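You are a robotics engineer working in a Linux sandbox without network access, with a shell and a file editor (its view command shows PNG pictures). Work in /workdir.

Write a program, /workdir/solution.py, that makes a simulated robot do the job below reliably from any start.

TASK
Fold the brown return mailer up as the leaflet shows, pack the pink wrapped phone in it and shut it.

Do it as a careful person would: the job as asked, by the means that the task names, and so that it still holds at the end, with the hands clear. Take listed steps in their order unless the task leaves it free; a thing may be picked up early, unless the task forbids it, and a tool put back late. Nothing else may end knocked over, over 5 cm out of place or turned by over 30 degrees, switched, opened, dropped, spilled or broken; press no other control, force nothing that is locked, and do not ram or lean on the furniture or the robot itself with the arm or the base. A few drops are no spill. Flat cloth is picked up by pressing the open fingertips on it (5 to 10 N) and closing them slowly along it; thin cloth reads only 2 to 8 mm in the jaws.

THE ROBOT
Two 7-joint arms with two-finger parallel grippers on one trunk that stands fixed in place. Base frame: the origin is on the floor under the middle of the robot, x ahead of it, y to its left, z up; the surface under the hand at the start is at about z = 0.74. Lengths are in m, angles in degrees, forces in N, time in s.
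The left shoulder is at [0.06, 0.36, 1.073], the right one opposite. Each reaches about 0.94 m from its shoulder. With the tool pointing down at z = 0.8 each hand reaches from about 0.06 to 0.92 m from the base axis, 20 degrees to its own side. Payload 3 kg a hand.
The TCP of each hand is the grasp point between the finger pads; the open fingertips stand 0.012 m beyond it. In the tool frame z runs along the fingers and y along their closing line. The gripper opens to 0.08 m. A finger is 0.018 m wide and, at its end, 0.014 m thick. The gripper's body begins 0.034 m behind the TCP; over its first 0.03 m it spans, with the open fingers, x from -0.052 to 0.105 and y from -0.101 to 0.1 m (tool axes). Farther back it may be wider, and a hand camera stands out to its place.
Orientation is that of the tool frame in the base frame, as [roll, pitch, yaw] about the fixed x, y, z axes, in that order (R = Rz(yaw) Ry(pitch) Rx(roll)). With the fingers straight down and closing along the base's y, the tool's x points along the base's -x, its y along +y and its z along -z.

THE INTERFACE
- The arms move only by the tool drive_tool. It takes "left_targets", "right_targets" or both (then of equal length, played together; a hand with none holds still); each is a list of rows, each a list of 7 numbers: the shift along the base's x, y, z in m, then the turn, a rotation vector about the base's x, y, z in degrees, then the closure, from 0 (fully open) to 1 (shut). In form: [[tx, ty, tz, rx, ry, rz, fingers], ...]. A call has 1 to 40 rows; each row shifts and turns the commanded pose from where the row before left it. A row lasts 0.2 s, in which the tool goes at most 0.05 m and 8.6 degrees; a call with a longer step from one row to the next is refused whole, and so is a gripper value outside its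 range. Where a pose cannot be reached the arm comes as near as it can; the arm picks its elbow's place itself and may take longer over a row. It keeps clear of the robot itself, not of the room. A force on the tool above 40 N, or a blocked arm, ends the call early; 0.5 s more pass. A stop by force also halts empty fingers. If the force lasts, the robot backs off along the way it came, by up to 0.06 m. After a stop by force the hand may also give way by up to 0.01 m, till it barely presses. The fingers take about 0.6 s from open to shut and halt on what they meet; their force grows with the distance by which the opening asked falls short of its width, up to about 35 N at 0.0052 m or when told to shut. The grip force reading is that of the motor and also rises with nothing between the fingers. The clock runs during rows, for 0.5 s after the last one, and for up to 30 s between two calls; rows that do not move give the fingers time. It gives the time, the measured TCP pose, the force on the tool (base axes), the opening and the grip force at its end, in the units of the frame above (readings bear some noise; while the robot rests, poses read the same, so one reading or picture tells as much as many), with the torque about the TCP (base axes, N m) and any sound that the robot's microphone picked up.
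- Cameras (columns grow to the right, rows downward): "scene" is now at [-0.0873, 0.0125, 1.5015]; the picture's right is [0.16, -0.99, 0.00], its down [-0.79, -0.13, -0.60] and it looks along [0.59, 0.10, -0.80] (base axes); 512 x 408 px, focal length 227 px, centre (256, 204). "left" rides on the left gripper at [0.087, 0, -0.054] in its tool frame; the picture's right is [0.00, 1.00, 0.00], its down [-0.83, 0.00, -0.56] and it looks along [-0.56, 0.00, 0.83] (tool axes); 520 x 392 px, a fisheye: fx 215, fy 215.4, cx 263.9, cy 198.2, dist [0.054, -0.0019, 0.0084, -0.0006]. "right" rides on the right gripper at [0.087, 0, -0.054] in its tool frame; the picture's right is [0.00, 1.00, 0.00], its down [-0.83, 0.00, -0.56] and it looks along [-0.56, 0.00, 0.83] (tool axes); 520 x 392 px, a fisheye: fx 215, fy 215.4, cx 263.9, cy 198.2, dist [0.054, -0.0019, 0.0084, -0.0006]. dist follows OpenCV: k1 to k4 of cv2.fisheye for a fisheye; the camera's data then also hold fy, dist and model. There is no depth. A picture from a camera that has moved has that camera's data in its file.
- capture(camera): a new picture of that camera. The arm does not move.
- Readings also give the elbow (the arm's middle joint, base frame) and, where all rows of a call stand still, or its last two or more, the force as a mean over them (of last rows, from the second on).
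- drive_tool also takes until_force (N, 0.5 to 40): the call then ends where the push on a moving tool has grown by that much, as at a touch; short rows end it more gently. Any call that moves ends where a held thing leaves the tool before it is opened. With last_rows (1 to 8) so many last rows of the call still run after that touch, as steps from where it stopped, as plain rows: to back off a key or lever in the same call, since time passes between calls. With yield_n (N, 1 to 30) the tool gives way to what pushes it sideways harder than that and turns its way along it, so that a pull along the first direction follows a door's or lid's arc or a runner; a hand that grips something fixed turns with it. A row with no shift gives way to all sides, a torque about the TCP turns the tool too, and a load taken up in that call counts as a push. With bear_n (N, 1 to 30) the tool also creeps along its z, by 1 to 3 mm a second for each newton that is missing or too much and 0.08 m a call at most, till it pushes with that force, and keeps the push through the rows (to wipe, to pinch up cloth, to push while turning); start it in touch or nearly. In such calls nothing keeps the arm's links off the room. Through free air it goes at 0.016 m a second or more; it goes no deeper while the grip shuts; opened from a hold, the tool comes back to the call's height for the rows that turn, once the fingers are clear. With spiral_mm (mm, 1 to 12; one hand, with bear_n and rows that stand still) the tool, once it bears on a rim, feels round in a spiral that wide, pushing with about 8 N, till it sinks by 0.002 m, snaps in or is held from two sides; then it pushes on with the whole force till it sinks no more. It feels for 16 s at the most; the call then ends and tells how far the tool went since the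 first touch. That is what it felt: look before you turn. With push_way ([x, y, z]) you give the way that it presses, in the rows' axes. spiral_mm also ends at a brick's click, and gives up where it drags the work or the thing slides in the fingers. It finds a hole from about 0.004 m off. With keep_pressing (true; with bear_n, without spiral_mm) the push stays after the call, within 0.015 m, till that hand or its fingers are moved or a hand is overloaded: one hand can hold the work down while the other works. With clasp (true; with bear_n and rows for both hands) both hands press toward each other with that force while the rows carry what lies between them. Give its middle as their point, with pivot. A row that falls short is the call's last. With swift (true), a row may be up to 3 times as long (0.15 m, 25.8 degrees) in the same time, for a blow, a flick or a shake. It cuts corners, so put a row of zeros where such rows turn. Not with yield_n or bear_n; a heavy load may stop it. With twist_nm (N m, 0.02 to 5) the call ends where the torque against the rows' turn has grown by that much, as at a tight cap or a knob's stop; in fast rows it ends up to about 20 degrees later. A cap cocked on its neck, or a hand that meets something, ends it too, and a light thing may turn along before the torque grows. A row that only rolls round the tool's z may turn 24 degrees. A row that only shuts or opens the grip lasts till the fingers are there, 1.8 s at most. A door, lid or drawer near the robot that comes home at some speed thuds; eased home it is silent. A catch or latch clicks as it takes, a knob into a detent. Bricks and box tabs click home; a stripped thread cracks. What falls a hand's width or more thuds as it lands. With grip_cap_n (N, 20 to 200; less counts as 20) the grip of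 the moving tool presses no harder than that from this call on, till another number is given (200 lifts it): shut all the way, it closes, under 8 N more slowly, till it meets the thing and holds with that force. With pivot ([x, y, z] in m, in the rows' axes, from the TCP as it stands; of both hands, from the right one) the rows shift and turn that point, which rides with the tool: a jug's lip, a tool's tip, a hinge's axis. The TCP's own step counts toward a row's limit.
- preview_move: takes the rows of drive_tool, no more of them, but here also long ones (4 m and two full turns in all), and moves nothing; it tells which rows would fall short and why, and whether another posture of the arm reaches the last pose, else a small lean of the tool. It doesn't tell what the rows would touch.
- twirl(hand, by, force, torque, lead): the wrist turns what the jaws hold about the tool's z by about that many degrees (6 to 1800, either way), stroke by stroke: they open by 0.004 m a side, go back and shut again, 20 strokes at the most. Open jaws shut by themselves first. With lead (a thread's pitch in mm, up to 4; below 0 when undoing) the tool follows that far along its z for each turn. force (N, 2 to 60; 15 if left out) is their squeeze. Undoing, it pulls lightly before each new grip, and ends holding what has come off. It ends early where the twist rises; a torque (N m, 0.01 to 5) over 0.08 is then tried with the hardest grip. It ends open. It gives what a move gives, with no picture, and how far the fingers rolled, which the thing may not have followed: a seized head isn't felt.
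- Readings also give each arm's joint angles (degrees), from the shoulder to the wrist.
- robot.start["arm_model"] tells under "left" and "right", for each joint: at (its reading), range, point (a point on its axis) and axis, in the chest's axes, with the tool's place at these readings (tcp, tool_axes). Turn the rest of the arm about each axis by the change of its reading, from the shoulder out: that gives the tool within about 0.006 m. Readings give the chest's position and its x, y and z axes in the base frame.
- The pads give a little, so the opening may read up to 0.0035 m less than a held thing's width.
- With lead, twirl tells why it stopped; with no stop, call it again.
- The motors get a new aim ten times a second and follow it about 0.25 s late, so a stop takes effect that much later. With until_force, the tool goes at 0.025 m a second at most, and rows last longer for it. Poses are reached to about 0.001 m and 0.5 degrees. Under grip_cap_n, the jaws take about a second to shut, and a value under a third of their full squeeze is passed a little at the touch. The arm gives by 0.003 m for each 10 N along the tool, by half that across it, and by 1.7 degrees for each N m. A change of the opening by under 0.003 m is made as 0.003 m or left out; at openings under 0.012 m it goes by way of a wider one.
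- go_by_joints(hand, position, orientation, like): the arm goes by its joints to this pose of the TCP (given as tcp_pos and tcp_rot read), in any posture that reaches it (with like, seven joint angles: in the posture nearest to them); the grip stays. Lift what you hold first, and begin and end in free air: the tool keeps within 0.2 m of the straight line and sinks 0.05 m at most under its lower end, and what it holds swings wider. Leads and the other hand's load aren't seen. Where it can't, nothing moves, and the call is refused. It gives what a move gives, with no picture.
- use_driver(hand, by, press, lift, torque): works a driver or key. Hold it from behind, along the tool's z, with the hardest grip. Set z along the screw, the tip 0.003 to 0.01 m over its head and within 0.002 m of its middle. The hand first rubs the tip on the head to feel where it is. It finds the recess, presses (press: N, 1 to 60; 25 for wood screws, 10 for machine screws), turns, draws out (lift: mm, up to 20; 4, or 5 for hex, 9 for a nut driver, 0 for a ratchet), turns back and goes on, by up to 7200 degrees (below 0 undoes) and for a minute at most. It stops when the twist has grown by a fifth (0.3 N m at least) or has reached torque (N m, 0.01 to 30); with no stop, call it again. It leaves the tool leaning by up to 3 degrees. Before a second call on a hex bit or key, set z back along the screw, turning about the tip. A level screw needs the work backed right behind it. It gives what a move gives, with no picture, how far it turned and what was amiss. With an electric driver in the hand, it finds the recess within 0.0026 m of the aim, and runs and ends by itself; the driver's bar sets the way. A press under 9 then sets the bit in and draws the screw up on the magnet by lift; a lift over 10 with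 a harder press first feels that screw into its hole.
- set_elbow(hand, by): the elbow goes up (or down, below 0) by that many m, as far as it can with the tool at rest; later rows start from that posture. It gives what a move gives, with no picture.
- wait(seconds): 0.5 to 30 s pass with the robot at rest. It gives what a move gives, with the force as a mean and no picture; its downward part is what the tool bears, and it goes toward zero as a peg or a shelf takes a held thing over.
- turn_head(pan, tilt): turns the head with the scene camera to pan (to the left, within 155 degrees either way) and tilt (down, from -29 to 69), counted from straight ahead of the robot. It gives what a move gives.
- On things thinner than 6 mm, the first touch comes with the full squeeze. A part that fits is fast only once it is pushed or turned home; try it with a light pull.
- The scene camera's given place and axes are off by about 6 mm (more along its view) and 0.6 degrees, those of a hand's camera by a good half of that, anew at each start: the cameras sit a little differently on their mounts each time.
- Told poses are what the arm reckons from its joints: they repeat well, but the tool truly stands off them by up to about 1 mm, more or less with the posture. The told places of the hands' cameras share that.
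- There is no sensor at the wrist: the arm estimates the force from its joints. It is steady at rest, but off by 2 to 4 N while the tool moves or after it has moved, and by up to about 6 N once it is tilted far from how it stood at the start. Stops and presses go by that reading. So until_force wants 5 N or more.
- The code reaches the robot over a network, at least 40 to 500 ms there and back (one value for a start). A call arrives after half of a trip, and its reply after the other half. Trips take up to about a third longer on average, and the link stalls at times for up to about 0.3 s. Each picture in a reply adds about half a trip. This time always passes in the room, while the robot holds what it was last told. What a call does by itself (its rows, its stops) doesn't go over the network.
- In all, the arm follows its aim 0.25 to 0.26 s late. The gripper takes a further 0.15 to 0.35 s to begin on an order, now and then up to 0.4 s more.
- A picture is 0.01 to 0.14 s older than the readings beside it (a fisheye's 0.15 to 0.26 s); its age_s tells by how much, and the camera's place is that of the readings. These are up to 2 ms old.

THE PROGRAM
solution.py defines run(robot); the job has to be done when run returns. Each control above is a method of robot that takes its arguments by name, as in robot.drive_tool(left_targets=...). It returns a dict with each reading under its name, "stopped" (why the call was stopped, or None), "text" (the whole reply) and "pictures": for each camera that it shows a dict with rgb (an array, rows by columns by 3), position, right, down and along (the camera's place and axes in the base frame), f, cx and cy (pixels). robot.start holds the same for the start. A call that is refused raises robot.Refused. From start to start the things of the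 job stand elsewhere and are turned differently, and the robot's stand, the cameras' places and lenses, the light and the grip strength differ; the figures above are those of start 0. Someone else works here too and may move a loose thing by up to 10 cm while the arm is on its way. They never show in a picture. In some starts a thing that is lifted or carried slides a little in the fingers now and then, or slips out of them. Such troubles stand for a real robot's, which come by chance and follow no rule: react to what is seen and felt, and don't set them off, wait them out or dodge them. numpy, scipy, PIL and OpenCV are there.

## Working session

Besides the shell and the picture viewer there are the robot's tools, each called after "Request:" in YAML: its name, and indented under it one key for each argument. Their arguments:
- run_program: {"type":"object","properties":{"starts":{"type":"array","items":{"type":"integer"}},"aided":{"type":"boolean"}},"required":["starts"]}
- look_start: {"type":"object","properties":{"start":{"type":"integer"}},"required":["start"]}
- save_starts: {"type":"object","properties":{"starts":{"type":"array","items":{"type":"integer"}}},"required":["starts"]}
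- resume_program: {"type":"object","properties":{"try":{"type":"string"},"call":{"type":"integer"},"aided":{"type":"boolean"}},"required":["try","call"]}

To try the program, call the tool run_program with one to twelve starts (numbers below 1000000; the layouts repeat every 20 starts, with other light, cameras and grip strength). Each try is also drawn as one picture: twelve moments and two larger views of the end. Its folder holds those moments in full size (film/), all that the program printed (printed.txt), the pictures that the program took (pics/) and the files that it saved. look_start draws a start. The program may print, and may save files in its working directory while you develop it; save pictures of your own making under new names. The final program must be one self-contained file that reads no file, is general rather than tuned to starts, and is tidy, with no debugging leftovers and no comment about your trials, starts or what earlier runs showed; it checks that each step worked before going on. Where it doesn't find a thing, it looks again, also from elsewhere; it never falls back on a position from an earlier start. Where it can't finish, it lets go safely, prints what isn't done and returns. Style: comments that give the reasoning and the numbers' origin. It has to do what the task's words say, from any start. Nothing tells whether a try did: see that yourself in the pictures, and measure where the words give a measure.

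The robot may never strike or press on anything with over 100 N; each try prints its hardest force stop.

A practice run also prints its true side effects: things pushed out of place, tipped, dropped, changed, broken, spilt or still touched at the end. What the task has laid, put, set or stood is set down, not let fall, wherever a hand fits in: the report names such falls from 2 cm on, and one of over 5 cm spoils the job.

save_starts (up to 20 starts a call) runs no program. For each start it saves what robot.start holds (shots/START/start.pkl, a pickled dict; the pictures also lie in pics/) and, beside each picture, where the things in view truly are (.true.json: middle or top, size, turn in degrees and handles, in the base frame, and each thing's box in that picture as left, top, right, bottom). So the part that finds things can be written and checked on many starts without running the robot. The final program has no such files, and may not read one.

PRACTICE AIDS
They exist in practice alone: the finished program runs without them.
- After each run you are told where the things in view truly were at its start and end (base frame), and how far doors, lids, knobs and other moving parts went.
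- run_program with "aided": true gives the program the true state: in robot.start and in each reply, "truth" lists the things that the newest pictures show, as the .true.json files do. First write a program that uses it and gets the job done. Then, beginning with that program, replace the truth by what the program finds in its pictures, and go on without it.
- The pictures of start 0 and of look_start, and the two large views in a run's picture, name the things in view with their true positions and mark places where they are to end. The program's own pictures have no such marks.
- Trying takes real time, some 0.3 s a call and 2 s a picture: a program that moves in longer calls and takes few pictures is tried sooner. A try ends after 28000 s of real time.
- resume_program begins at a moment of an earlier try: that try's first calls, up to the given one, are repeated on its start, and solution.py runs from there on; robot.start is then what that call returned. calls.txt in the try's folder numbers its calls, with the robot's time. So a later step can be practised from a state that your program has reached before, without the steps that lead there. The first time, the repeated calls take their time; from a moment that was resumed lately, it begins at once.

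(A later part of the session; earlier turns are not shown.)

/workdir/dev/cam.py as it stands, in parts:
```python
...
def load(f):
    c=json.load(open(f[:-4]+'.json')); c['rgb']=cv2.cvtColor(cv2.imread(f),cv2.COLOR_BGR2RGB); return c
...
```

```bash
cd /workdir && cat tmp/ed.py && python3 - <<'E'
import pickle,numpy as np
for n in range(20):
    try: d=pickle.load(open('/workdir/shots/%d/start.pkl'%n,'rb'))
    except Exception as e: print(n,'none'); continue
    print(n,np.round(d['left_tcp_pos'],2),np.round(d['left_joint angles'][:3]),np.round(d['right_tcp_pos'],2),np.round(d['right_joint angles'][:3]))
E
python3 tmp/lg.py 099_start1 0 62 -b -q | cut -c1-260
```

```text
def sub(f,a,b,n=1):
    import glob
    f=glob.glob('/workdir/src/%s*'%f)[0] if not '/' in f else f
    s=open(f).read(); assert s.count(a)>=1,(f,a)
    if n==1: assert s.count(a)==1,(f,a,s.count(a))
    open(f,'w').write(s.replace(a,b))
0 [0.55 0.36 1.04] [ 2. -7. -1.] [ 0.63 -0.14  1.03] [16. 13.  6.]
1 [0.55 0.29 1.07] [ 5. -9.  4.] [ 0.59 -0.22  1.07] [11. -1.  4.]
2 [0.5  0.33 1.05] [  2. -17.   2.] [ 0.58 -0.12  1.05] [19.  6.  5.]
3 [0.56 0.32 1.03] [ 2. -6.  3.] [ 0.66 -0.13  0.98] [17. 22.  4.]
4 [0.47 0.33 1.05] [  3. -23.   2.] [ 0.62 -0.2   1.08] [11.  6.  5.]
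5 [0.44 0.28 0.97] [  5. -18.   7.] [ 0.5  -0.18  1.03] [16. -9.  6.]
6 [0.59 0.35 1.06] [ 2. -2. -0.] [ 0.67 -0.12  1.08] [17. 19.  5.]
7 [0.54 0.31 0.98] [ 4. -3.  2.] [ 0.59 -0.12  1.04] [19.  7.  6.]
8 [0.45 0.28 1.05] [  5. -25.   6.] [ 0.61 -0.16  1.07] [15.  6.  5.]
9 [0.53 0.29 1.06] [  3. -12.   5.] [ 0.56 -0.19  1.06] [13. -2.  6.]
10 [0.47 0.28 1.01] [  5. -17.   6.] [ 0.58 -0.14  1.05] [18.  4.  5.]
11 [0.5  0.13 1.06] [22. -7.  5.] [ 0.5  -0.27  0.98] [  6. -11.   5.]
12 [0.57 0.2  0.99] [13.  3.  5.] [ 0.48 -0.18  1.01] [ 16. -12.   7.]
13 [0.44 0.42 1.07] [ -8. -30.  -1.] [ 0.52 -0.06  0.98] [28.  6.  5.]
14 [0.42 0.38 1.05] [ -6. -33.   3.] [ 0.48 -0.05  1.02] [32. -1.  4.]
15 [0.47 0.22 0.98] [ 12. -12.   7.] [ 0.52 -0.21  1.07] [ 12. -10.   6.]
16 [0.44 0.45 1.02] [-16. -23.   2.] [ 0.54 -0.01  1.02] [31. 10.  5.]
17 [0.46 0.27 1.07] [  5. -25.   7.] [ 0.51 -0.21  0.97] [13. -5.  5.]
18 [0.48 0.3  0.99] [  4. -15.   5.] [ 0.52 -0.14  1.07] [20. -7.  6.]
19 [0.49 0.28 1.03] [  5. -15.   6.] [ 0.65 -0.23  1.01] [ 7. 13.  5.]
0 star 0 l:547,287,325 F0,0,0 w80 q5,-9,4,130,1,59,8 r:586,-218,332 F0,0,0 w80 q11,-1,4,119,0,62,15  | 461,94,118
1 driv 4 l:430,379,335 F-1,1,0 w80 q19,-34,-20,149,-12,64,-83 r:430,-380,335 F1,3,0 w80 q21,-34,-22,149,-14,64,-81  | 461,94,118
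2 turn 6 r:430,-380,335 F1,3,1 w80 q21,-34,-22,149,-14,64,-81  | 461,94,118
6 driv 14 l:424,232,221 F0,1,0 w80 q34,-20,-19,158,8,38,-81 r:424,-86,220 F0,0,0 w80 q44,-8,-9,149,15,34,-67  | 461,94,118
10 driv 18 l:405,156,77 F1,2,1 w0 q33,9,2,158,30,6,-56 r:484,12,76 F0,0,1 w0 q45,27,-4,124,21,29,-96  | 461,94,118
11 driv 20 l:404,156,37 F-0,1,-0 w0 q25,18,12,155,39,-0,-64 r:484,12,36 F0,-0,0 w0 q44,32,-2,123,22,25,-97  | 461,94,118
12 driv 21 l:404,156,36 F-0,1,0 w0 q24,19,12,155,39,-1,-64 r:483,12,36 F0,-0,0 w0 q44,32,-2,123,22,24,-97  | 461,94,118 stopped in row 2 (left hand): the arm was blocked (arm near the other arm); the commanded pose is now the measured one
13 driv 23 l:404,156,37 F-1,0,0 w14 q24,19,12,155,39,-1,-64  | 461,94,118
14 driv 26 l:401,163,220 F-0,0,0 w14 q31,-19,-2,160,7,33,-38  | 461,94,118
15 driv 28 r:483,12,36 F-0,-1,0 w14 q44,32,-2,123,22,24,-97  | 461,94,118
16 driv 31 l:401,163,219 F1,0,1 w14 q31,-19,-2,160,7,33,-38 r:487,4,220 F0,1,0 w14 q44,10,-5,124,12,45,-88  | 461,94,118
17 driv 35 l:430,381,335 F-1,0,0 w80 q22,-35,-23,149,-14,64,-81 r:430,-381,334 F-1,1,0 w80 q21,-34,-22,149,-14,64,-82  | 461,94,118
18 turn 36 l:430,381,334 F-1,0,0 w80 q22,-35,-23,149,-14,64,-81 r:430,-380,334 F-1,1,0 w80 q21,-34,-22,149,-14,64,-82  | 461,94,118
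22 driv 44 l:424,234,220 F0,-0,-0 w80 q37,-21,-22,159,6,37,-79 r:424,-87,220 F0,-1,-0 w80 q44,-8,-9,148,15,34,-67  | 461,94,118
26 driv 48 l:405,157,76 F-2,1,-1 w0 q36,9,-1,158,32,7,-57 r:484,11,76 F0,-0,0 w0 q46,27,-5,124,21,29,-96  | 461,94,118
27 driv 50 l:405,156,37 F-0,1,2 w0 q24,18,12,155,37,-1,-63 r:484,12,36 F-0,1,1 w0 q44,32,-3,123,22,25,-97  | 461,94,118
28 driv 52 l:405,157,24 F-1,1,0 w0 q22,21,14,154,37,-3,-64 r:484,11,24 F0,-1,1 w0 q43,34,-2,122,23,24,-98  | 461,94,118
29 driv 53 l:405,157,22 F-1,1,0 w0 q21,22,15,154,37,-3,-64 r:484,11,21 F0,-0,1 w0 q43,34,-2,122,23,23,-98  | 461,94,118
30 driv 55 l:405,157,19 F-0,1,1 w0 q21,23,15,154,37,-4,-64 r:484,11,20 F-0,-0,1 w0 q43,35,-2,122,23,23,-98  | 461,94,118
31 driv 56 l:405,157,16 F0,0,1 w0 q20,23,16,154,37,-4,-64 r:484,11,17 F0,-0,1 w0 q43,35,-2,122,23,23,-98  | 461,94,118
32 driv 57 l:405,157,16 F-1,0,6 w0 q20,23,16,154,37,-4,-64 r:484,11,16 F-1,-1,6 w0 q43,35,-2,122,23,23,-98  | 461,94,118
33 driv 63 l:424,233,220 F-1,1,-0 w80 q9,-23,13,164,1,27,20 r:425,-88,220 F0,0,-1 w80 q44,-9,-7,150,-17,30,51  | 461,94,118
37 driv 69 l:424,233,220 F-1,1,0 w80 q9,-23,13,164,1,27,20 r:529,-226,98 F0,0,0 w80 q33,16,-16,140,9,26,32  | 461,94,118
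39 driv 71 l:424,233,220 F-1,1,1 w80 q9,-23,13,164,1,27,20 r:530,-229,22 F1,1,1 w80 q29,28,-11,137,18,17,25  | 461,94,118
40 driv 74 r:531,-230,23 F1,0,1 w56 q29,28,-11,137,18,17,25  | 461,94,118
41 driv 76 r:531,-230,54 F1,1,-1 w56 q32,23,-14,138,15,20,27  | 461,94,118
42 driv 78 r:608,-247,54 F0,1,-1 w56 q16,29,-4,124,4,26,-21  | 461,94,118
43 driv 80 r:609,-247,22 F-0,1,0 w56 q15,34,-3,123,4,23,-21  | 461,94,118
44 driv 82 r:609,-247,23 F-0,1,1 w63 q15,34,-3,123,4,23,-21  | 461,94,118
45 driv 84 r:608,-247,72 F0,-0,-2 w63 q16,27,-4,125,3,28,-20  | 461,94,118
46 driv 88 l:423,233,220 F0,0,0 w80 q36,-21,-21,159,7,37,-79 r:424,-88,220 F1,-0,1 w80 q28,-8,7,148,20,34,-71  | 461,94,118
50 go_b 94 l:423,233,220 F0,1,0 w80 q-8,-21,26,158,31,42,-97  | 461,94,118
51 go_b 95 l:423,233,220 F0,2,-0 w80 q-8,-21,25,158,31,42,-97 r:423,-87,220 F1,-0,1 w80 q14,-9,21,148,23,35,-73  | 461,94,118
52 driv 98 l:364,273,83 F-1,0,-0 w58 q-29,-2,47,170,8,12,-51 r:558,-85,83 F-0,2,1 w58 q12,28,17,123,-15,31,-80  | 461,94,118
56 driv 103 l:363,273,13 F0,1,0 w58 q-6,20,7,160,-69,3,8 r:557,-86,13 F-1,1,-1 w58 q14,37,13,120,-19,24,-77  | 461,94,118
57 driv 105 l:367,266,19 F-4,6,0 w58 q-9,18,12,160,-63,4,3 r:554,-80,19 F2,-5,-2 w58 q15,36,13,120,-19,25,-76  Rout=2 Lout=3 | 461,94,119
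58 driv 114 l:588,190,19 F-1,1,1 w58 q-22,43,37,120,-49,33,-77 r:352,-117,19 F-1,2,-0 w58 q39,19,0,157,-0,4,-12  Rout=0 Lout=0 | 460,79,102
59 driv 116 l:597,163,19 F-0,1,-0 w58 q-20,45,38,116,-49,36,-75 r:362,-144,19 F0,2,1 w58 q35,19,0,158,-1,3,-16  | 460,79,102
60 driv 117 l:603,171,57 F-2,0,1 w58 q-23,41,42,118,-45,38,-79 r:356,-152,57 F0,1,-1 w58 q33,10,2,162,-1,8,-17  | 460,79,102
61 set_ 119 l:603,171,57 F1,1,1 w58 q-3,33,21,120,-23,31,-93 r:356,-152,57 F0,1,-1 w58 q33,10,2,162,-1,9,-17  | 460,79,102 left hand out of reach, approached as far as the arm can: row 1
62 driv 122 l:445,196,219 F0,0,0 w80 q-9,-15,30,152,30,41,-92 r:446,-125,220 F0,-1,-0 w80 q45,-9,-15,149,14,34,-72  | 460,79,102
```

```bash
cd /workdir && ls; ls dev; grep -l -i "drag" dev/* tmp/*.py 2>/dev/null | head; for r in runs/0[0-9][0-9]_start*; do if grep -q -i "drag" $r/solution.py 2>/dev/null; then echo $r; fi; done | head -20; cat NOTES* 2>/dev/null | head -50
```

```text
__pycache__
dev
mk.sh
pics
rs.sh
runs
shots
solution.py
src
start0
tmp
c1.py
cam.py
dry.py
e1.py
e10.py
e11.py
e12.py
e13.py
e14.py
e15.py
e16.py
e17.py
e18.py
e19.py
e2.py
e20.py
e21.py
e22.py
e23.py
e24.py
e25.py
e26.py
e27.py
e28.py
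e29.py
e3.py
e30.py
e31.py
e32.py
e33.py
e34.py
e35.py
e36.py
e37.py
e38.py
e39.py
e4.py
e40.py
e41.py
e42.py
e43.py
e44.py
e45.py
e46.py
e47.py
e48.py
e49.py
e5.py
e50.py
e51.py
e52.py
e53.py
e54.py
e55.py
e56.py
e57.py
e6.py
e7.py
e8.py
e9.py
fk.py
geo3.py
hook.py
job.py
kin.py
lib0.py
lib1.py
lib2.py
off.py
prim.py
sim.py
sim2.py
sim3.py
t1.py
t2.py
t5.py
t6.py
t7.py
dev/e2.py
dev/e53.py
dev/prim.py
runs/003_start19
runs/005_start8
runs/006_start8
runs/077_start17
runs/078_start17
runs/079_start17
runs/080_start17
runs/081_start17
runs/082_start17
runs/083_start17
runs/084_start2
```

```bash
cd /workdir && python3 tmp/lg.py 099_start0 34 87 | cut -c1-200 | grep -v "go_b"
```

```text
36 driv 68 l:2,253,83 F1,1,-0 w58 r:0,-112,84 F1,0,2 w58  | 511,178,48
40 driv 72 l:1,251,12 F-1,2,1 w58 r:-0,-113,14 F3,-0,1 w58  | 511,178,48
41 driv 74 l:1,244,18 F-1,4,1 w58 r:-0,-106,20 F4,-2,1 w58  | 511,178,48
42 driv 82 l:64,186,19 F0,2,-1 w58 r:-144,-91,20 F0,-0,0 w58  | 521,166,37
43 driv 84 l:70,194,57 F-0,0,-0 w58 r:-150,-99,57 F1,2,-1 w58  | 521,166,37
44 set_ 86 l:70,193,56 F0,1,1 w58 r:-149,-98,57 F1,1,0 w58  | 521,166,37
45 driv 89 l:40,154,219 F-1,1,0 w80 r:-153,-102,220 F2,0,2 w80  | 521,166,37
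50 driv 99 l:-2,253,83 F0,1,0 w58 r:2,-113,83 F-1,1,3 w58  | 521,166,37
54 driv 103 l:-2,252,13 F0,1,1 w58 r:1,-114,13 F1,1,2 w58  | 521,166,37
55 driv 105 l:-3,243,18 F-0,5,-0 w58 r:1,-106,19 F2,-4,1 w58  | 521,166,37
56 driv 113 l:9,200,19 F0,2,1 w58 r:-81,-135,20 F2,1,1 w58  | 503,158,15
57 driv 114 l:11,209,56 F-1,1,1 w58 r:-83,-145,57 F0,-1,1 w58  | 503,158,15
58 driv 117 l:-2,161,220 F-1,-1,0 w80 r:-84,-149,220 F1,-1,0 w80  | 503,158,15
64 driv 125 l:-1,253,83 F1,1,1 w58 r:-1,-112,83 F2,3,2 w58  | 503,158,15
68 driv 129 l:-1,252,13 F-0,1,0 w58 r:-1,-113,14 F1,1,1 w58  | 503,158,15
69 driv 131 l:0,243,19 F-1,5,-1 w58 r:-0,-106,19 F1,-4,-0 w58  | 502,158,15
70 driv 136 l:-1,225,19 F-0,1,1 w58 r:-1,-120,20 F1,0,0 w58  | 461,127,0
71 driv 137 l:-1,236,57 F-1,2,-0 w58 r:-2,-129,57 F0,2,2 w58  | 461,127,0
72 driv 140 l:-1,186,220 F-1,1,0 w80 r:-1,-134,220 F1,3,2 w80  | 461,127,0
76 driv 145 l:-0,252,83 F-1,1,0 w58 r:0,-112,84 F2,3,2 w58  | 461,127,0
80 driv 149 l:-1,252,13 F-0,2,0 w58 r:-1,-113,13 F1,2,0 w58  | 461,127,0
81 driv 151 l:-1,243,19 F-0,6,0 w58 r:-1,-106,18 F2,-5,0 w58  | 461,128,0
82 driv 153 l:-1,244,19 F0,6,0 w58 r:-1,-106,19 F1,-3,2 w58  | 461,111,0
83 driv 155 l:-1,251,57 F-0,2,-0 w58 r:-0,-113,58 F1,2,2 w58  | 461,111,0
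84 driv 158 l:-1,202,220 F-1,1,1 w80 r:-1,-117,220 F0,2,2 w80  | 461,111,0
```

```bash
cd /workdir && grep -n -i -B2 -A12 "drag" dev/e2.py | cut -c1-220 | head -50; echo ----; cat runs/003_start19/printed.txt | cut -c1-220 | head -30; echo ----; cat dev/e53.py | cut -c1-220 | head -30; for r in 077 078 079 080 081 082 083; do echo == $r; cut -c1-200 runs/${r}_*/printed.txt | head -7; done
```

```text
30-        b.last=robot.drive_tool(right_targets=[[0,0,-0.002 if k<6 else -0.001,0,0,0,1],[0,0,0,0,0,0,1],[0,0,0,0,0,0,1]]); print('card',st(b.last,'right'))
31-    for k in range(4):
32:        b.last=robot.drive_tool(right_targets=[[0,0.002,0,0,0,0,1]]*10); print('drag',st(b.last,'right'))
33-    print(b.last['text'])
----
t=6.8 p=[0.4199, 0.046, 0.9929] rot=[179.7, 56.0, 89.5] F=[-0.9, -1.3, -0.3] w=0.0799 g=0.0 stop=None
t=8.7 p=[0.4199, -0.0333, 0.9857] rot=[-179.6, 56.0, 90.4] F=[-1.7, -0.2, -1.6] w=0.0799 g=0.1 stop=None
t=12.0 p=[0.4203, -0.1004, 0.9501] rot=[-179.7, 0.1, -90.0] F=[1.7, 2.5, 0.4] w=0.0796 g=0.1 stop=None
t=14.2 p=[0.4192, 0.0668, 0.9913] rot=[179.8, 55.9, 89.9] F=[-1.7, -3.0, 0.1] w=0.0799 g=0.0 stop=None
t=18.1 p=[0.4204, -0.1007, 0.9501] rot=[179.8, -0.1, 179.9] F=[0.5, 1.1, 0.3] w=0.0 g=24.1 stop=None
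t=20.2 p=[0.4199, -0.1993, 0.95] rot=[179.6, -0.1, -179.8] F=[-0.5, 1.3, 1.7] w=0.0 g=24.0 stop=None
t=24.2 p=[0.4196, -0.2005, 0.9503] rot=[-179.8, 0.0, -89.9] F=[1.4, 2.3, -0.2] w=0.0 g=23.8 stop=None
t=31.6 p=[0.2693, -0.1502, 0.77] rot=[179.9, 0.3, -179.9] F=[1.4, 1.6, -0.8] w=0.0 g=24.5 stop=None
table t=33.2 p=[0.2694, -0.15, 0.7682] rot=[180.0, 0.2, -179.9] F=[1.0, 2.3, 1.2] w=0.0 g=24.2 stop=None
table t=34.7 p=[0.2695, -0.1499, 0.7662] rot=[180.0, 0.2, -179.9] F=[-0.2, 2.2, 0.5] w=0.0 g=24.4 stop=None
table t=36.2 p=[0.2695, -0.15, 0.7639] rot=[180.0, 0.2, -179.9] F=[1.8, 1.7, 1.5] w=0.0 g=24.2 stop=None
table t=37.7 p=[0.2696, -0.1499, 0.762] rot=[180.0, 0.2, -179.9] F=[0.7, 0.3, 0.8] w=0.0 g=24.9 stop=None
table t=39.2 p=[0.2695, -0.1499, 0.7602] rot=[180.0, 0.2, -179.9] F=[0.9, -1.1, 0.1] w=0.0 g=24.2 stop=None
table t=40.8 p=[0.2698, -0.15, 0.758] rot=[180.0, 0.2, -179.9] F=[0.8, 2.2, 0.9] w=0.0 g=24.4 stop=None
table t=42.3 p=[0.2697, -0.15, 0.7558] rot=[180.0, 0.2, -179.9] F=[1.5, 2.0, 1.2] w=0.0 g=23.6 stop=None
table t=43.8 p=[0.2699, -0.15, 0.7541] rot=[180.0, 0.2, -179.9] F=[0.7, 0.3, 0.3] w=0.0 g=24.9 stop=None
table t=45.3 p=[0.2699, -0.1501, 0.7529] rot=[180.0, 0.2, -179.9] F=[-0.4, 2.2, 1.1] w=0.0 g=24.2 stop=None
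table t=46.8 p=[0.2698, -0.1502, 0.7524] rot=[180.0, 0.2, -179.9] F=[0.3, 1.1, 3.2] w=0.0 g=24.1 stop=None
table t=48.3 p=[0.2698, -0.1502, 0.7524] rot=[180.0, 0.2, -179.9] F=[0.5, 1.1, 4.6] w=0.0 g=23.9 stop=None
table t=49.9 p=[0.2698, -0.1502, 0.7524] rot=[180.0, 0.2, -179.9] F=[0.2, 0.7, 8.1] w=0.0 g=24.0 stop=None
table t=51.4 p=[0.2698, -0.1502, 0.7524] rot=[180.0, 0.2, -179.9] F=[-0.2, 0.1, 11.3] w=0.0 g=24.3 stop=None
table t=52.9 p=[0.2698, -0.1502, 0.7524] rot=[-180.0, 0.1, -179.9] F=[-0.8, 0.0, 14.5] w=0.0 g=24.5 stop=None
zero t=54.4 p=[0.2698, -0.1502, 0.7524] rot=[-180.0, 0.1, -179.9] F=[-0.6, -0.1, 14.6] w=0.0 g=24.0 stop=None
zero t=55.9 p=[0.2698, -0.1502, 0.7524] rot=[-180.0, 0.1, -179.9] F=[-0.5, -0.1, 14.6] w=0.0 g=24.2 stop=None
zero t=57.4 p=[0.2698, -0.1502, 0.7524] rot=[-180.0, 0.1, -179.9] F=[-0.7, -0.1, 14.7] w=0.0 g=23.9 stop=None
t=60.9 p=[0.3582, 0.0837, 0.7715] rot=[-179.7, 0.1, -180.0] F=[-0.6, -0.1, -0.4] w=0.0 g=23.4 stop=None
card t=62.4 p=[0.3582, 0.084, 0.7693] rot=[180.0, 0.3, -179.9] F=[-0.7, 0.7, 0.8] w=0.0 g=24.1 stop=None
card t=63.9 p=[0.3583, 0.0838, 0.7673] rot=[180.0, 0.3, -179.9] F=[0.5, 1.8, 1.2] w=0.0 g=24.1 stop=None
card t=65.4 p=[0.3583, 0.0836, 0.765] rot=[180.0, 0.3, -179.9] F=[0.2, 1.9, 0.2] w=0.0 g=23.9 stop=None
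card t=66.9 p=[0.3584, 0.0837, 0.7633] rot=[180.0, 0.2, -179.9] F=[0.5, 1.8, 1.0] w=0.0 g=23.8 stop=None
----
def run(robot):
    b=Bot(robot); b.cap('scene'); b.setbox(); b.g[L]=1; lam=angs(b)['lid']
    s=-1
    b.go(right=[(np.array([200,-80,200]),)])
    drag(b,L,[420,35],-90); b.setbox()
    b.go(left=[(None,None,G(36))],still=2)
    c=b.cur(L); b.go(left=[(c[0]-c[1][:,2]*45,None,None,15),(c[0]+[-150,-10,110],)])
    b.go(right=[(np.array([40,20,250]),toppinch(s,60)[1]),onlid(lam,toppinch(s,60,50))]); jt(b)
    b.go(right=[(*onlid(lam,toppinch(s,60,0)),12),onlid(lam,toppinch(s,0,0))],still=2); b.cap('scene'); b.rep('top')
    b.go(right=[onlid(a,toppinch(s,0,-0.5)) for a in np.linspace(lam,0,8)[1:]]); b.rep('upright')
    wing(b,s); wingoff(b,s); b.cap('scene'); b.rep()
== 077
dragged l:-63,-52,38 F-0,0,-1 w3 r:124,-17,200 F1,0,-1 w62 Linn=87 Lout=89 Ltop=91 Rout=89 Rtop=87 bwall=89 fwall=88 lid=-32 | 1,-0,2 0 0
   q [ 69. -44. -86. 173. -37.  21. -67.] [ 12.  53.  36.  70.  -4.  87. -45.]
top l:-214,-62,148 F1,-0,-0 w36 r:-53,112,140 F0,0,-0 w3  | -0,-1,2 0 0
upright l:-214,-62,148 F1,-0,-0 w36 r:-54,52,157 F1,1,2 w3 bwall=91 lid=-4 tuck=3 | -1,-4,2 0 0
behind l:-118,100,113 F2,-1,0 w50 r:-53,52,157 F1,1,3 w3 Rinn=91 | -0,-5,2 0 0
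   q [ 105.  -87. -114.  140.  -26.   22.  -88.] [ 13.  27.  35. 116. -19.  40. -31.]
w20 l:-120,85,114 F2,-1,2 w50 r:-53,51,158 F2,-1,3 w3 Lwing=12 | -0,-5,2 0 0
== 078
free l:-164,45,141 F2,-2,3 w40 r:229,-0,229 F-0,1,-0 w60 Linn=87 Lout=89 Ltop=91 Lwing=103 Rout=89 Rtop=87 bwall=91 fwall=89 lid=-12 | -0,-1,1 0 0
   q [ 40.  18.  -2. 112.  14.  58. -60.] [ -3. -20.  28. 154.  19.  43. -80.]
top l:54,75,155 F-1,0,2 w3 r:229,1,229 F1,1,-0 w60  | 1,-0,2 0 0
upright l:55,53,158 F0,-0,2 w3 r:229,1,229 F1,1,-1 w60 lid=-2 | 1,-1,2 0 0
behind l:54,53,158 F-1,0,2 w3 r:118,101,111 F-2,1,-1 w50 tuck=1 | 1,-2,2 0 0
   q [ 45.  16.  -3. 127.   7.  35. -53.] [   3.   27.   11.  131.   92.   62. -156.]
w20 l:55,52,158 F-1,-1,2 w3 r:120,86,112 F1,4,1 w49 Rwing=12 | 1,-2,2 0 0
== 079
   q [  32.   31.    0.  101.   12.   70. -158.] [  -2.  -12.    8.  167.   87.   71. -154.]
   !! ['right hand out of reach, approached as far as the arm can: row 14 (row 14: joint 5, 6 at its end (1 is at the shoulder); short by 0.009 m and 4.0 degrees)']
STOPPED None
== 080
   q [  31.   31.    2.  102.   11.   70. -158.] [  -2.  -12.    8.  167.   87.   71. -154.]
   q [  31.   31.    2.  102.   11.   70. -158.] [-43. -14. 109. 149. -18.  21.  88.]
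ready l:0,100,139 F0,-1,-2 w60 r:0,-142,139 F2,2,-0 w60 Linn=87 Lout=89 Ltop=91 Lwing=103 Rinn=91 Rout=89 Rtop=87 Rwing=103 bwall=90 fwall=89 lid=-11 tuck=60 | 0,0,1 0 0
l10 l:-0,52,142 F1,-1,-4 w60 r:0,-143,139 F1,1,-1 w60 lid=-7 | 0,-25,1 0 0
l30 l:0,25,126 F1,-0,-1 w60 r:0,-143,139 F1,1,-1 w60  | 0,-47,1 0 0
l45 l:0,19,102 F-1,-0,-0 w60 r:0,-143,139 F1,1,-1 w60  | -0,-53,1 0 0
l60 l:1,27,90 F-0,4,21 w60 r:1,-143,139 F1,1,-1 w60 lid=-14 tuck=82 | -0,-53,1 0 0
== 081
   q [  32.   31.    0.  101.   12.   70. -158.] [  -2.  -12.    8.  167.   87.   71. -154.]
   q [  32.   31.    0.  102.   12.   70. -158.] [-62. -46. 127. 144.  -8.  -1.  91.]
ready l:-0,99,139 F-0,-1,-2 w60 r:0,-71,38 F0,1,-1 w60 Linn=87 Lout=89 Ltop=91 Lwing=103 Rinn=91 Rout=89 Rtop=87 Rwing=103 bwall=90 fwall=89 lid=-11 tuck=60 | 0,0,1 0 0
l10 l:-0,52,143 F-2,1,-1 w60 r:-0,-68,38 F0,-0,-1 w60 lid=0 | 0,4,9 0 9
l25 l:0,31,132 F2,-0,1 w60 r:-0,-67,38 F0,0,-1 w60 lid=3 | -0,9,21 0 23
l39 l:-0,21,113 F0,4,1 w60 r:-0,-69,38 F0,-1,-2 w60 lid=29 tuck=55 | -1,6,16 0 16
l48 l:-0,19,97 F1,-0,-1 w60 r:0,-123,109 F0,1,-0 w60 lid=8 | -0,-38,1 0 0
== 082
   q [ 29.  46.  -9.  64.  16. 104. -75.] [  -2.  -17.    8.  168.   86.   72. -150.]
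   !! ['right hand out of reach, approached as far as the arm can: row 2 (row 2: the arm would meet the other arm; short by 0.02 m and 0.0 degrees)']
STOPPED None
== 083
   q [ 28.  24. -22. 106.   9.  88. -93.] [  -2.  -17.    8.  168.   86.   72. -150.]
   q [ 28.  24. -22. 106.   9.  88. -93.] [ 27.  18.  14. 119.  -7.  43.  50.]
ready l:-260,102,198 F-0,-0,-1 w59 r:-0,77,175 F0,0,0 w60 Lfear=89 Linn=87 Lout=89 Ltop=91 Lwing=103 Rinn=91 Rout=89 Rtop=87 Rwing=103 bwall=90 fwall=89 lid=-11 tuck=60 | 0,0,1 0 0
l0 l:-260,102,198 F-0,0,-1 w59 r:-1,47,167 F1,2,1 w60 lid=-1 tuck=64 | 0,0,1 0 0
l20 l:-260,102,198 F-0,0,-1 w59 r:0,10,156 F0,2,1 w60 lid=16 tuck=69 | 0,-1,1 0 0
l40 l:-260,102,198 F-0,0,-2 w59 r:-0,-21,136 F2,2,4 w60 Rfear=89 lid=37 tuck=63 | -0,2,1 0 0
l60 l:-260,102,198 F-0,0,-2 w59 r:0,-47,105 F1,1,1 w60 lid=57 | 1,4,1 0 0
```

```bash
cd /workdir && grep -n "card\|drag" runs/003_start19/printed.txt | tail -9 | cut -c1-150; for r in 004 005 006 007 008; do echo == $r; ls -d runs/${r}_*; cut -c1-170 runs/${r}_*/printed.txt | head -12; done; cat dev/e3.py | cut -c1-200 | head -40
```

```text
34:card t=73.0 p=[0.3583, 0.0836, 0.7567] rot=[180.0, 0.3, -179.9] F=[0.6, 1.2, 0.9] w=0.0 g=24.3 stop=None
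35:card t=74.5 p=[0.3582, 0.0836, 0.7557] rot=[180.0, 0.3, -179.9] F=[0.5, 1.1, 0.8] w=0.0 g=24.3 stop=None
36:card t=76.0 p=[0.3583, 0.0837, 0.7553] rot=[180.0, 0.2, -179.9] F=[0.6, 0.8, 2.1] w=0.0 g=24.4 stop=None
37:card t=77.5 p=[0.3583, 0.0837, 0.7553] rot=[180.0, 0.2, -179.9] F=[0.5, 0.5, 3.3] w=0.0 g=24.3 stop=None
38:card t=79.0 p=[0.3583, 0.0837, 0.7553] rot=[180.0, 0.2, -179.9] F=[-0.3, -0.3, 5.9] w=0.0 g=23.8 stop=None
39:drag t=81.9 p=[0.3584, 0.1032, 0.7554] rot=[180.0, 0.2, -180.0] F=[0.2, -1.1, 6.7] w=0.0 g=24.3 stop=None
40:drag t=84.8 p=[0.3581, 0.1231, 0.7552] rot=[-179.9, 0.2, -179.9] F=[0.9, -1.8, 5.7] w=0.0 g=24.1 stop=None
41:drag t=87.8 p=[0.3582, 0.144, 0.7554] rot=[-179.9, 0.2, -179.9] F=[0.1, -1.9, 7.0] w=0.0 g=23.8 stop=None
42:drag t=90.7 p=[0.3584, 0.1638, 0.7553] rot=[-179.9, 0.2, -179.9] F=[0.7, -0.3, 5.8] w=0.0 g=24.1 stop=None
== 004
runs/004_start19
a t=3.9 l:[-215.7   27.9  119.6] F[1.2 1.1 0.2] w0 r:[ 49.4  -0.6 119.9] F[-1.8  1.2  0.7] w0 {} [0.  0.  0.7] 0.0 0
   !! ['left hand out of reach, approached as far as the arm can: row 5 (row 5: joint 4 at its end (1 is at the shoulder); short by 0.013 m and 0.0 degrees)']
down t=7.2 l:[-206.7   28.2   71.1] F[ 1.  -0.   0.3] w0 r:[50.1 -0.6 45.2] F[-1.2  1.6  0.9] w0 {} [0.  0.  0.7] 0.0 0
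push t=8.7 l:[-204.6   28.2   71.2] F[0.2 0.1 0.3] w0 r:[50.2 -0.4 45. ] F[-1.   1.6  0.9] w0 {} [0.  0.  0.7] 0.0 0
push t=10.2 l:[-204.5   28.1   71.2] F[0.  0.2 0.3] w0 r:[50.2 -0.5 45. ] F[-0.8  1.7  0.7] w0 {} [0.  0.  0.7] 0.0 0
push t=11.7 l:[-203.3   28.7   71. ] F[-0.6  0.4  1. ] w0 r:[50.2 -0.5 45. ] F[-1.1  1.6  0.8] w0 {} [0.  0.  0.7] 0.0 0
push t=13.2 l:[-202.5   28.1   71. ] F[-0.7  0.1  1. ] w0 r:[50.2 -0.5 45. ] F[-1.   1.7  0.7] w0 {} [0.  0.  0.7] 0.0 0
push t=14.7 l:[-201.1   28.3   71.2] F[-0.3 -0.3  1. ] w0 r:[50.2 -0.4 45. ] F[-1.1  1.6  0.9] w0 {} [0.  0.  0.7] 0.0 0
lift 2 t=16.4 l:[-201.1   28.4   73.8] F[-0.2  0.4 -1.3] w0 r:[50.  -0.5 45. ] F[-0.7  1.5  0.8] w0 {} [0.  0.  0.7] 0.0 0
lift 4 t=18.8 l:[-200.3   28.1   76.9] F[-0.   0.4 -0.6] w0 r:[50.1 -0.4 45. ] F[-1.4  1.6  0.2] w0 {} [0.  0.  0.7] 0.0 0
lift 6 t=21.1 l:[-200.6   27.8   80.5] F[ 0.3 -0.4 -1.1] w0 r:[50.  -0.5 45. ] F[-0.7  0.4 -0.6] w0 {} [0.  0.  0.7] 0.0 0
lift 10 t=23.6 l:[-199.6   28.1   86.7] F[-0.2 -0.1 -1. ] w0 r:[50.1 -0.4 45. ] F[-0.6  0.2 -0.5] w0 {} [0.  0.  0.7] 0.0 0
== 005
runs/005_start8
a t=1.9 l:[ 0.3 44.4 99.9] F[-0.5  0.4  0.4] w80 r:[364.  -70.4 328.3] F[-0.9  0.1  0.6] w80 {} [0.  0.  0.7] 0.0 0
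   !! ['stops so far: 1, the hardest at 40 N', 'stopped in row 8 (left hand): the force on the tool passed its limit at 40 N (the readings are from after the stop); the c
STOPPED stopped in row 8 (left hand): the force on the tool passed its limit at 40 N (the readings are from after the stop); the commanded pose is now the measured one
down t=4.7 l:[ 0.6 45.3 15.5] F[-0.9  0.3 -0.3] w80 r:[364.2 -70.2 327.9] F[-0.  1.  1.] w80 {} [0.6 0.8 1.7] 0.0 0
   !! ['stops so far: 1, the hardest at 40 N']
drag t=9.1 l:[ 0.5 44.2 15.2] F[-3.7  0.   8.7] w80 r:[270.8 166.2 328. ] F[-1.1 -0.5  0.2] w80 {} [-37.   11.    0.7] 27.0 0
   !! ['stops so far: 1, the hardest at 40 N']
up t=10.7 l:[  0.2  43.9 149.5] F[-0.9  0.7 -1.9] w80 r:[270.9 166.6 327.7] F[-1.1 -0.9  0.1] w80 {} [-37.   11.    1.7] 27.0 0
   !! ['stops so far: 1, the hardest at 40 N']
   !! ['stops so far: 2, the hardest at 40 N', 'stopped in row 11 (left hand): the force on the tool passed its limit at 40 N (the readings are from after the stop); the 
STOPPED stopped in row 11 (left hand): the force on the tool passed its limit at 40 N (the readings are from after the stop); the commanded pose is now the measured one
down t=17.8 l:[-201.    26.9   12.8] F[-1.1  1.  -0.3] w0 r:[49.3  1.9 14.9] F[ 0.4  0.3 -0.2] w0 {} [-0.9  0.5  1.7] 0.0 0
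== 006
runs/006_start8
a t=1.9 l:[ 0.3 44.4 99.9] F[-0.5  0.4  0.4] w80 r:[364.  -70.4 328.3] F[-0.9  0.1  0.6] w80 {} [0.  0.  0.7] 0.0 0
down t=5.5 l:[ 0.4 45.2 15.4] F[-5.1 -1.  10.2] w80 r:[364.1 -70.3 328. ] F[-0.4  1.3  0.2] w80 {} [0.  0.  0.7] 0.0 0
   !! ['stopped in row 11 (left hand): the force on the tool passed its limit at 40 N (the readings are from after the stop); the commanded pose is now the measured one']
STOPPED stopped in row 11 (left hand): the force on the tool passed its limit at 40 N (the readings are from after the stop); the commanded pose is now the measured one
== 007
runs/007_start8
down t=5.5 l:[ 0.9 45.2 15.4] F[-3.9 -0.   7.1] w80 {} [0.6 0.8 0.7] 0.0 0
None [180.0, 0.0, -144.0] [-0.12, -0.18, 0.12] [11.7, 26.4, 6.9, 141.4, -13.9, 12.7, 67.4]  t=7.3 l:[10.4 45.1 15.4] F[-4.7 -0.7  9.3] w80 {} [4.2 0.7 0.7] 0.0 0
None [180.0, 0.0, -144.0] [-0.1, 0.1, 0.11] [12.3, 27.1, 7.0, 139.9, -13.6, 13.6, 67.8]  t=9.1 l:[20.1 45.2 15.5] F[-3.8  1.7  8.5] w80 {} [8.4 1.3 0.7] 0.0 0
stopped in row 2 (left hand): the force on the tool passed its limit at 40 N (the readings are from after the stop); the commanded pose is now the measured one [180.0, -0
None [-180.0, 0.0, -149.0] [-0.44, -0.06, -0.06] [11.3, 27.1, 7.8, 139.9, -15.1, 13.7, 63.8]  t=11.9 l:[19.9 45.1 15.6] F[-2.1  1.5 -0.1] w80 {} [8.4 1.3 1.7] 0.0 0
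None [180.0, 0.0, -154.0] [-0.3, -0.14, -0.01] [10.3, 27.2, 8.5, 139.8, -16.6, 13.8, 60.0]  t=13.7 l:[19.8 45.3 15.6] F[-1.5  1.8 -0.7] w80 {} [8.4 1.3 0.7] 0.0 0
None [180.0, 0.0, -159.0] [-0.18, -0.15, 0.05] [9.3, 27.3, 9.3, 139.7, -18.1, 13.9, 56.1]  t=15.5 l:[20.  44.9 15.7] F[-1.6  0.5 -0.9] w80 {} [8.4 1.3 0.7] 0.0 0
bear
None [180.0, 0.2, -159.0] [-0.04, -0.09, 0.13] [10.5, 27.0, 8.9, 140.3, -18.2, 13.4, 57.2]  t=17.4 l:[21.1 37.4 15.4] F[-0.6  3.1  8.1] w80 {} [ 8.7 -5.1  0.7] 0.0 0
None [180.0, 0.2, -159.0] [0.0, 0.05, -0.15] [11.8, 26.6, 8.7, 141.2, -18.3, 12.9, 58.4]  t=19.1 l:[21.9 27.  15.4] F[-0.2  4.1  7. ] w80 {} [  8.6 -13.7   0.7] 0.0 0
None [-180.0, 0.1, -168.8] [-0.17, -0.14, 0.26] [9.7, 26.8, 10.4, 141.1, -21.2, 13.2, 50.8]  t=20.9 l:[21.5 25.7 15.4] F[-1.7  0.7  9.3] w80 {} [  7.4 -15.3   0.7] -2.0 0
None [180.0, 0.2, -178.3] [-0.15, 0.16, 0.21] [7.7, 27.0, 11.9, 141.0, -24.0, 13.5, 43.3]  t=22.7 l:[21.3 25.6 15.4] F[-0.4  1.9  7.6] w80 {} [  4.6 -15.7   0.7] -5.0 0
== 008
runs/008_start5
down t=6.9 l:[-198.8   27.8   13.3] F[ 0.9  2.9 -2.5] w0 r:[49.5 -0.4 15.2] F[ 2.7  0.7 11.6] w0 {} [0.  0.  0.7] 0.0 0
push t=8.1 l:[-197.3   28.2   12.7] F[-0.7  1.6 -3.6] w0 {} [0.  0.  0.7] 0.0 0
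push t=9.3 l:[-197.2   28.1   12.7] F[-3.3  1.  -3.9] w0 {} [0.  0.  0.7] 0.0 0
push t=10.6 l:[-197.2   28.1   13.1] F[-6.7  2.  -3.8] w0 {} [0.  0.  0.7] 0.0 0
push t=11.8 l:[-197.    28.2   12.7] F[-8.7  1.8 -2.8] w0 {} [0.  0.  0.7] 0.0 0
push t=12.9 l:[-196.8   28.3   13. ] F[-8.6  1.9 -3.1] w0 {} [0.  0.  0.7] 0.0 0
lift 2 t=14.4 l:[-196.1   27.9   16.5] F[-6.7  2.5 -2.8] w0 {'Lout': 1} [0.9 0.4 0.7] 0.0 0
lift 4 t=15.8 l:[-195.8   28.3   18.9] F[-6.7  1.6 -0.6] w0 {'Linn': 1, 'Ltop': 1, 'Lout': 2} [0.9 0.4 0.7] 0.0 0
   !! ['stopped in row 2 (right hand): the force on the tool passed its limit at 40 N (the readings are from after the stop); the commanded pose is now the measured one']
STOPPED stopped in row 2 (right hand): the force on the tool passed its limit at 40 N (the readings are from after the stop); the commanded pose is now the measured one
def run(robot):
    b=Bot(robot); b.setbox()
    RR=toolR([0,0,-1],[1,0,0]); RL=toolR([0,0,-1],[-1,0,0])
    b.go(left=[([-215,28,120],RL,1)],right=[([50,0,120],RR,1)])
    b.cap('left'); b.setbox()
    b.go(left=dn(-200,28,12.6),right=dn(50,0,10),still=2)
    b.rep('down')
    for x in (-198,-196.3):
        b.go(left=[([x,28,12.6],)],v=1,still=2); b.rep('push',[L])
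    r=196.3-9-93.3
    for a in (2,4,6,10,15,20,30):
        b.go(left=[([-93.3-9-r*cosd(a),28,12.6+r*sind(a)],)],v=2,still=2)
        if a in (15,): b.cap('left')
        b.rep(f'lift {a}')
    p=b.cur(L)[0]
    for k in range(4):
        b.go(left=[(p+[-5*(k+1),0,0],)],v=5,still=2); b.rep('release',[L])
    b.cap('left')
```

```bash
cd /workdir && grep -l -i "cage" dev/*.py; for r in runs/0*; do if grep -q -i "cage" $r/solution.py 2>/dev/null; then echo -n "$(basename $r) "; fi; done; echo; grep -n -i -A22 "def cage\|def slide" dev/prim.py dev/e*.py | cut -c1-200 | head -50
```

```text
dev/e33.py
dev/e35.py
dev/prim.py
051_start17 052_start17 053_start17 054_start17 055_start17 056_start17 057_start17 058_start17 059_start17 060_start17 061_start17 062_start17 063_start17 064_start17 065_start17 066_start17 067_start17 068_start17 069_start17 070_start17 071_start17 072_start17 073_start17 074_start17 075_start17 076_start17 077_start17 078_start17 079_start17 080_start17 081_start17 082_start17 083_start17 084_start2 086_start15 086_start2 087_start17 088_start17 089_start17 090_start17 091_start17 092_start17 093_start17 094_start17 095_start17 096_start17 097_start17 098_start17 099_start0 099_start1 099_start2 099_start3 
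dev/prim.py:134:def cage(b,pair,c,yaw):
dev/prim.py-135-    E=[([0,235.3],Yv),([0,-95.4],-Yv)] if pair=='y' else [([186.5,0],Xv),([-186.5,0],-Xv)]
dev/prim.py-136-    if (b.B@E[0][1])[1]<0: E=E[::-1]
dev/prim.py-137-    P=lambda U,z:[side(H,u,U,z,0,58,1) for H,u in E]
dev/prim.py-138-    l,r=P(8,1.0); b.go(left=[up(l,70)],right=[up(r,70)]); b.sync(L,Rr)
dev/prim.py-139-    l2,r2=P(-1.2,1.0); l3,r3=P(-1.4,7)
dev/prim.py-140-    b.go(left=dn(*l[0])+[(l2[0],None,None,3),(l3[0],None,None,3)],right=dn(*r[0])+[(r2[0],None,None,3),(r3[0],None,None,3)]); b.rep('caged')
dev/prim.py-141-    d=b.B.T@(np.array([c[0],c[1],740.3])-b.o); da=(yaw-b.yaw+180)%360-180
dev/prim.py-142-    n=int(max(np.linalg.norm(d)/8,abs(da)/2,1))+1
dev/prim.py-143-    T=lambda w,f:(Rz(da*f)@w[0]+d*f,Rz(da*f)@w[1],w[2])
dev/prim.py-144-    fs=np.arange(1,n+1)/n
dev/prim.py-145-    b.go(left=[T(l3,f) for f in fs],right=[T(r3,f) for f in fs]); b.rep('there')
dev/prim.py-146-    l,r=P(8,5)
dev/prim.py-147-    b.go(left=[T(l,1),up(T(l,1),70)],right=[T(r,1),up(T(r,1),70)])
dev/prim.py-148-    b.setbox(c,yaw); b.cap('left'); b.rep('slid'); b.setbox()
dev/prim.py-149-def panel(b,n,u,v):
dev/prim.py-150-    o,R,_=card_panels(angs(b))[n]; return o+R@[u,v,0],R
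dev/prim.py-151-def park(b,h):
dev/prim.py-152-    s=1 if h==L else -1
dev/prim.py-153-    p=b.B.T@(np.array([430,s*300,980.])-b.o); R=b.B.T@toolR(-Z,[-1,0,0])
dev/prim.py-154-    return (p,R,0)
dev/prim.py-155-def turn(b,c,yaw):
dev/prim.py-156-    P,_=panel(b,'tuck',0,39); R=toolR(-Z,[-1,0,0])
```

```bash
cd /workdir && cat dev/e33.py | cut -c1-200; for r in 047 048 049 050 051 052; do echo == $r; cut -c1-170 runs/${r}_*/printed.txt | head -9; done
```

```text
def run(robot):
    b=Bot(robot); b.setbox(); ready(b)
    cage(b,'y',[472,150],0)
    s1(b); s2(b); b.setbox(); s3(b)
== 047
down t=6.3 l:[ 22.3 156.5  17. ] F[-7.1 -0.6 22.9] w64 r:[ 24.8 -79.6  14.6] F[ 0.2 -1.1  2. ] w46 {} [ 0.3 -1.   1.7] 0.0 0
30 t=9.7 l:[ 23.3 157.8  17.1] F[-4.2  2.6 21. ] w64 r:[ 25.8 -53.   96.5] F[ 1.5 -7.5  1.6] w47 {'lid': 13, 'fwall': 4, 'bwall': 13} [ 1.8  7.9 35.7] 0.0 28
rel t=11.1 l:[ 23.3 157.8  17.1] F[-4.5  2.5 21.5] w64 r:[ 25.7 -80.7  57. ] F[ 0.8 -0.2 -1.2] w46 {} [1.9 0.6 1.7] 0.0 0
ramp t=15.2 l:[ 23.3 157.8  17.1] F[-4.5  2.2 21.8] w64 r:[ -21.6 -103.3   16.4] F[ 0.4  0.2 -1.2] w70 {} [1.9 0.6 1.7] 0.0 0
press t=19.7 l:[ 21.8 -20.5  16.4] F[-6.2  0.2 20. ] w64 r:[ -21.8 -102.9   16.3] F[ 0.6  0.7 -1. ] w70 {} [ 1.2 -0.7  0.7] 0.0 0
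s35 t=20.9 l:[ 21.8 -20.5  16.4] F[-5.8 -0.1 19.7] w64 r:[-22.  -98.3  25.5] F[ 1.   0.5 -0.7] w70 {} [ 1.2 -0.7  0.7] 0.0 0
s50 t=22.6 l:[ 21.9 -20.5  16.4] F[-5.7  0.  19.5] w64 r:[-22.  -91.4  34.4] F[ 0.7  0.5 -0.4] w70 {} [ 1.2 -0.7  0.7] 0.0 0
   !! ['right hand out of reach, approached as far as the arm can: row 1 (row 1: the arm would meet the other arm; short by 0.004 m and 0.0 degrees)']
STOPPED None
== 048
R 0 90 45 25 40 0 0 sep 122 short 0
R 1 170 -45 0 0 40 -40 sep 150 short -0
R 2 90 170 0 12 -40 90 sep 138 short 0
   !! ['right hand out of reach, approached as far as the arm can: row 5 (row 5: joint 2, 7 at its end (1 is at the shoulder); short by 0.001 m and 7.0 degrees)']
STOPPED None
   !! ['right hand out of reach, approached as far as the arm can: row 1 (row 1: joint 2, 7 at its end (1 is at the shoulder); short by 0.023 m and 0.0 degrees)']
STOPPED None
   !! ['right hand out of reach, approached as far as the arm can: row 1 (row 1: joint 2, 7 at its end (1 is at the shoulder); short by 0.033 m and 0.0 degrees)']
STOPPED None
== 049
left [ 16.   3.  16. 138. -22.  52. -42.] [0.24, 0.4429, 1.3331]
right [ 20.   3.  12. 138. -22.  52. -42.] [0.2409, -0.4459, 1.331]
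down t=15.2 l:[22.7 78.7 17.2] F[-6.7  2.8 23. ] w64 r:[ 24.  -78.8  14.5] F[-2.  -1.4  9.2] w46 {} [ 0.3 -1.   1.7] 0.0 0
30 t=19.5 l:[23.3 79.9 17.1] F[-4.2  5.8 22. ] w64 r:[ 24.3 -35.3 111.7] F[  0.9 -11.3   6.8] w47 {'bwall': 38, 'fwall': 7, 'Rout': 2, 'Lout': 2} [ 1.6 12.  33.7] 0.0 39
rel t=20.9 l:[23.3 79.8 17.1] F[-4.5  5.2 22. ] w64 r:[ 24.1 -75.2  68.9] F[ 1.4 -0.  -0.3] w46 {'bwall': 10, 'Rout': 2, 'Lout': 2} [ 0.7  1.2 10.7] 0.0 10
ramp t=24.9 l:[23.3 79.8 17.1] F[-4.1  5.1 21.9] w64 r:[ -23.2 -101.8   16.1] F[ 1.5  0.2 -1.4] w70 {'bwall': 10, 'Rout': 2, 'Lout': 2} [ 0.7  1.2 10.7] 0.0 10
press t=29.1 l:[ 22.6 -21.4  16.5] F[-4.6  1.5 17.8] w64 r:[ -22.7 -102.4   15. ] F[ 1.7 -2.1 -5.8] w70 {'fwall': 18, 'Rout': 1, 'bwall': 10, 'Lout': 1} [1.3 2.5 0.7] 0.0
s35 t=30.3 l:[ 22.7 -21.4  16.5] F[-3.9  1.2 17.2] w64 r:[-22.8 -98.5  24.1] F[ 0.3 -2.9 -5.3] w70 {'fwall': 31, 'Rout': 1, 'bwall': 10, 'Lout': 1} [1.3 2.5 0.7] 0.0 0
s50 t=31.5 l:[ 22.7 -21.4  16.5] F[-4.2  1.7 17.5] w64 r:[-22.7 -91.3  33.5] F[ 0.2 -5.2 -2.3] w70 {'fwall': 46, 'Rout': 1, 'bwall': 10, 'Lout': 1} [1.3 2.5 0.7] 0.0 0
== 050
left [ 17.   4.  16. 138. -23.  53. -41.] [0.238, 0.4419, 1.3341]
right [ 20.   3.  12. 138. -22.  53. -41.] [0.2419, -0.4459, 1.33]
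down t=15.2 l:[22.5 78.1 17.2] F[-4.1 -0.3 21.2] w64 r:[ 24.5 -79.6  14.8] F[ 0.3  1.  -0.4] w46 {} [ 0.3 -1.   1.7] 0.0 0
rel t=20.2 l:[22.8 79.2 17.3] F[-5.2  5.8 22.2] w64 r:[ 24.8 -75.4  68.5] F[ 0.9  0.5 -0.2] w46 {'bwall': 9, 'fwall': 0, 'Rout': 2, 'Lout': 1} [0.7 1.2 9.7] 0.0 9
ramp t=24.3 l:[22.8 79.2 17.3] F[-4.4  4.2 21.7] w64 r:[ -22.6 -102.7   15.8] F[ 1.   0.3 -1.1] w70 {'bwall': 9, 'fwall': 0, 'Rout': 2, 'Lout': 1} [0.7 1.2 9.7] 0.0 9
press t=27.7 l:[22.2 11.1 16.9] F[-2.8  1.9 24.3] w64 r:[ -22.7 -103.    14.7] F[ 1.7 -2.1 -5.2] w70 {'fwall': 18, 'bwall': 9, 'Rout': 1, 'Lout': 1} [0.4 2.2 0.7] 0.0 0
s40 t=29.1 l:[22.2 11.1 16.9] F[-2.8  1.4 24.4] w64 r:[-22.4 -96.   28.9] F[-0.4 -3.7 -4.6] w70 {'fwall': 38, 'bwall': 9, 'Rout': 1, 'Lout': 1} [0.4 2.2 0.7] 0.0 0
s60 t=30.4 l:[22.2 11.1 16.9] F[-3.7  3.1 24.7] w64 r:[-21.8 -85.7  37.7] F[-0.7 -3.5 -2.9] w70 {'fwall': 57, 'bwall': 9, 'Rout': 1, 'Lout': 1} [0.4 2.2 0.7] 0.0 0
s80 t=31.9 l:[22.2 11.1 16.9] F[-2.8  1.7 24.3] w64 r:[-22.7 -72.8  41.7] F[ 0.4 -3.7 -1.7] w70 {'fwall': 77, 'bwall': 9, 'Rout': 1, 'Lout': 1} [0.4 2.2 0.7] 0.0 0
== 051
left [ 17.   4.  16. 138. -23.  53. -41.] [0.238, 0.4419, 1.3341]
right [ 20.   3.  12. 138. -22.  53. -41.] [0.2419, -0.4459, 1.33]
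caged t=14.0 l:[  0.7 245.1  12.3] F[-1.   1.9 -2.3] w58 r:[   0.6 -104.4   12.5] F[ 0.4 -2.6 -0.3] w58 {} [0.7 1.2 1.7] 0.0 0
   !! ['stopped in row 3 (right hand): the force on the tool passed its limit at 40 N (the readings are from after the stop); the commanded pose is now the measured one']
STOPPED stopped in row 3 (right hand): the force on the tool passed its limit at 40 N (the readings are from after the stop); the commanded pose is now the measured one
== 052
start t=14.0 l:[  0.7 245.   12.4] F[-1.   1.9 -2.3] w58 r:[   0.5 -104.4   12.5] F[ 0.4 -2.6 -0.3] w58 {} [0.7 1.2 1.7] 0.0 0
([0, 4, 0], 0) t=14.8 l:[  0.6 249.2  12.4] F[-0.6  2.  -1.8] w58 r:[   0.1 -100.6   12.3] F[ 1.  -4.1 -0.5] w58 {} [0.7 4.4 1.7] 0.0 0
   q [-64.  54.  60. 138. -83.  45. -46.] [-20.  50.  55. 133. -76.  41.  21.]
([0, 14, 0], 0) t=15.5 l:[  0.6 258.7  12.4] F[-0.5  0.5 -1.3] w58 r:[  0.4 -90.9  11.8] F[ 0.3 -2.7 -0.7] w58 {} [-0.3 14.6  1.7] 0.0 0
   q [-65.  54.  59. 137. -82.  44. -48.] [-18.  51.  55. 132. -75.  42.  21.]
([4, 14, 0], 0) t=16.3 l:[  4.4 259.   12.3] F[ 1.2  1.4 -0.4] w58 r:[  4.  -90.7  12.3] F[-0.1 -3.3 -0.7] w58 {} [ 3.8 14.8  1.7] 0.0 0
   q [-64.  54.  59. 137. -82.  45. -48.] [-19.  51.  55. 131. -75.  42.  20.]
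([14, 14, 0], 0) t=17.1 l:[ 13.9 258.9  12.4] F[ 0.6  2.3 -0.5] w58 r:[ 14.4 -90.5  12.4] F[-0.1 -3.2 -0.3] w58 {} [14.3 14.8  1.7] 0.0 0
   q [-63.  55.  59. 135. -81.  45. -49.] [-19.  52.  55. 130. -74.  42.  18.]
```

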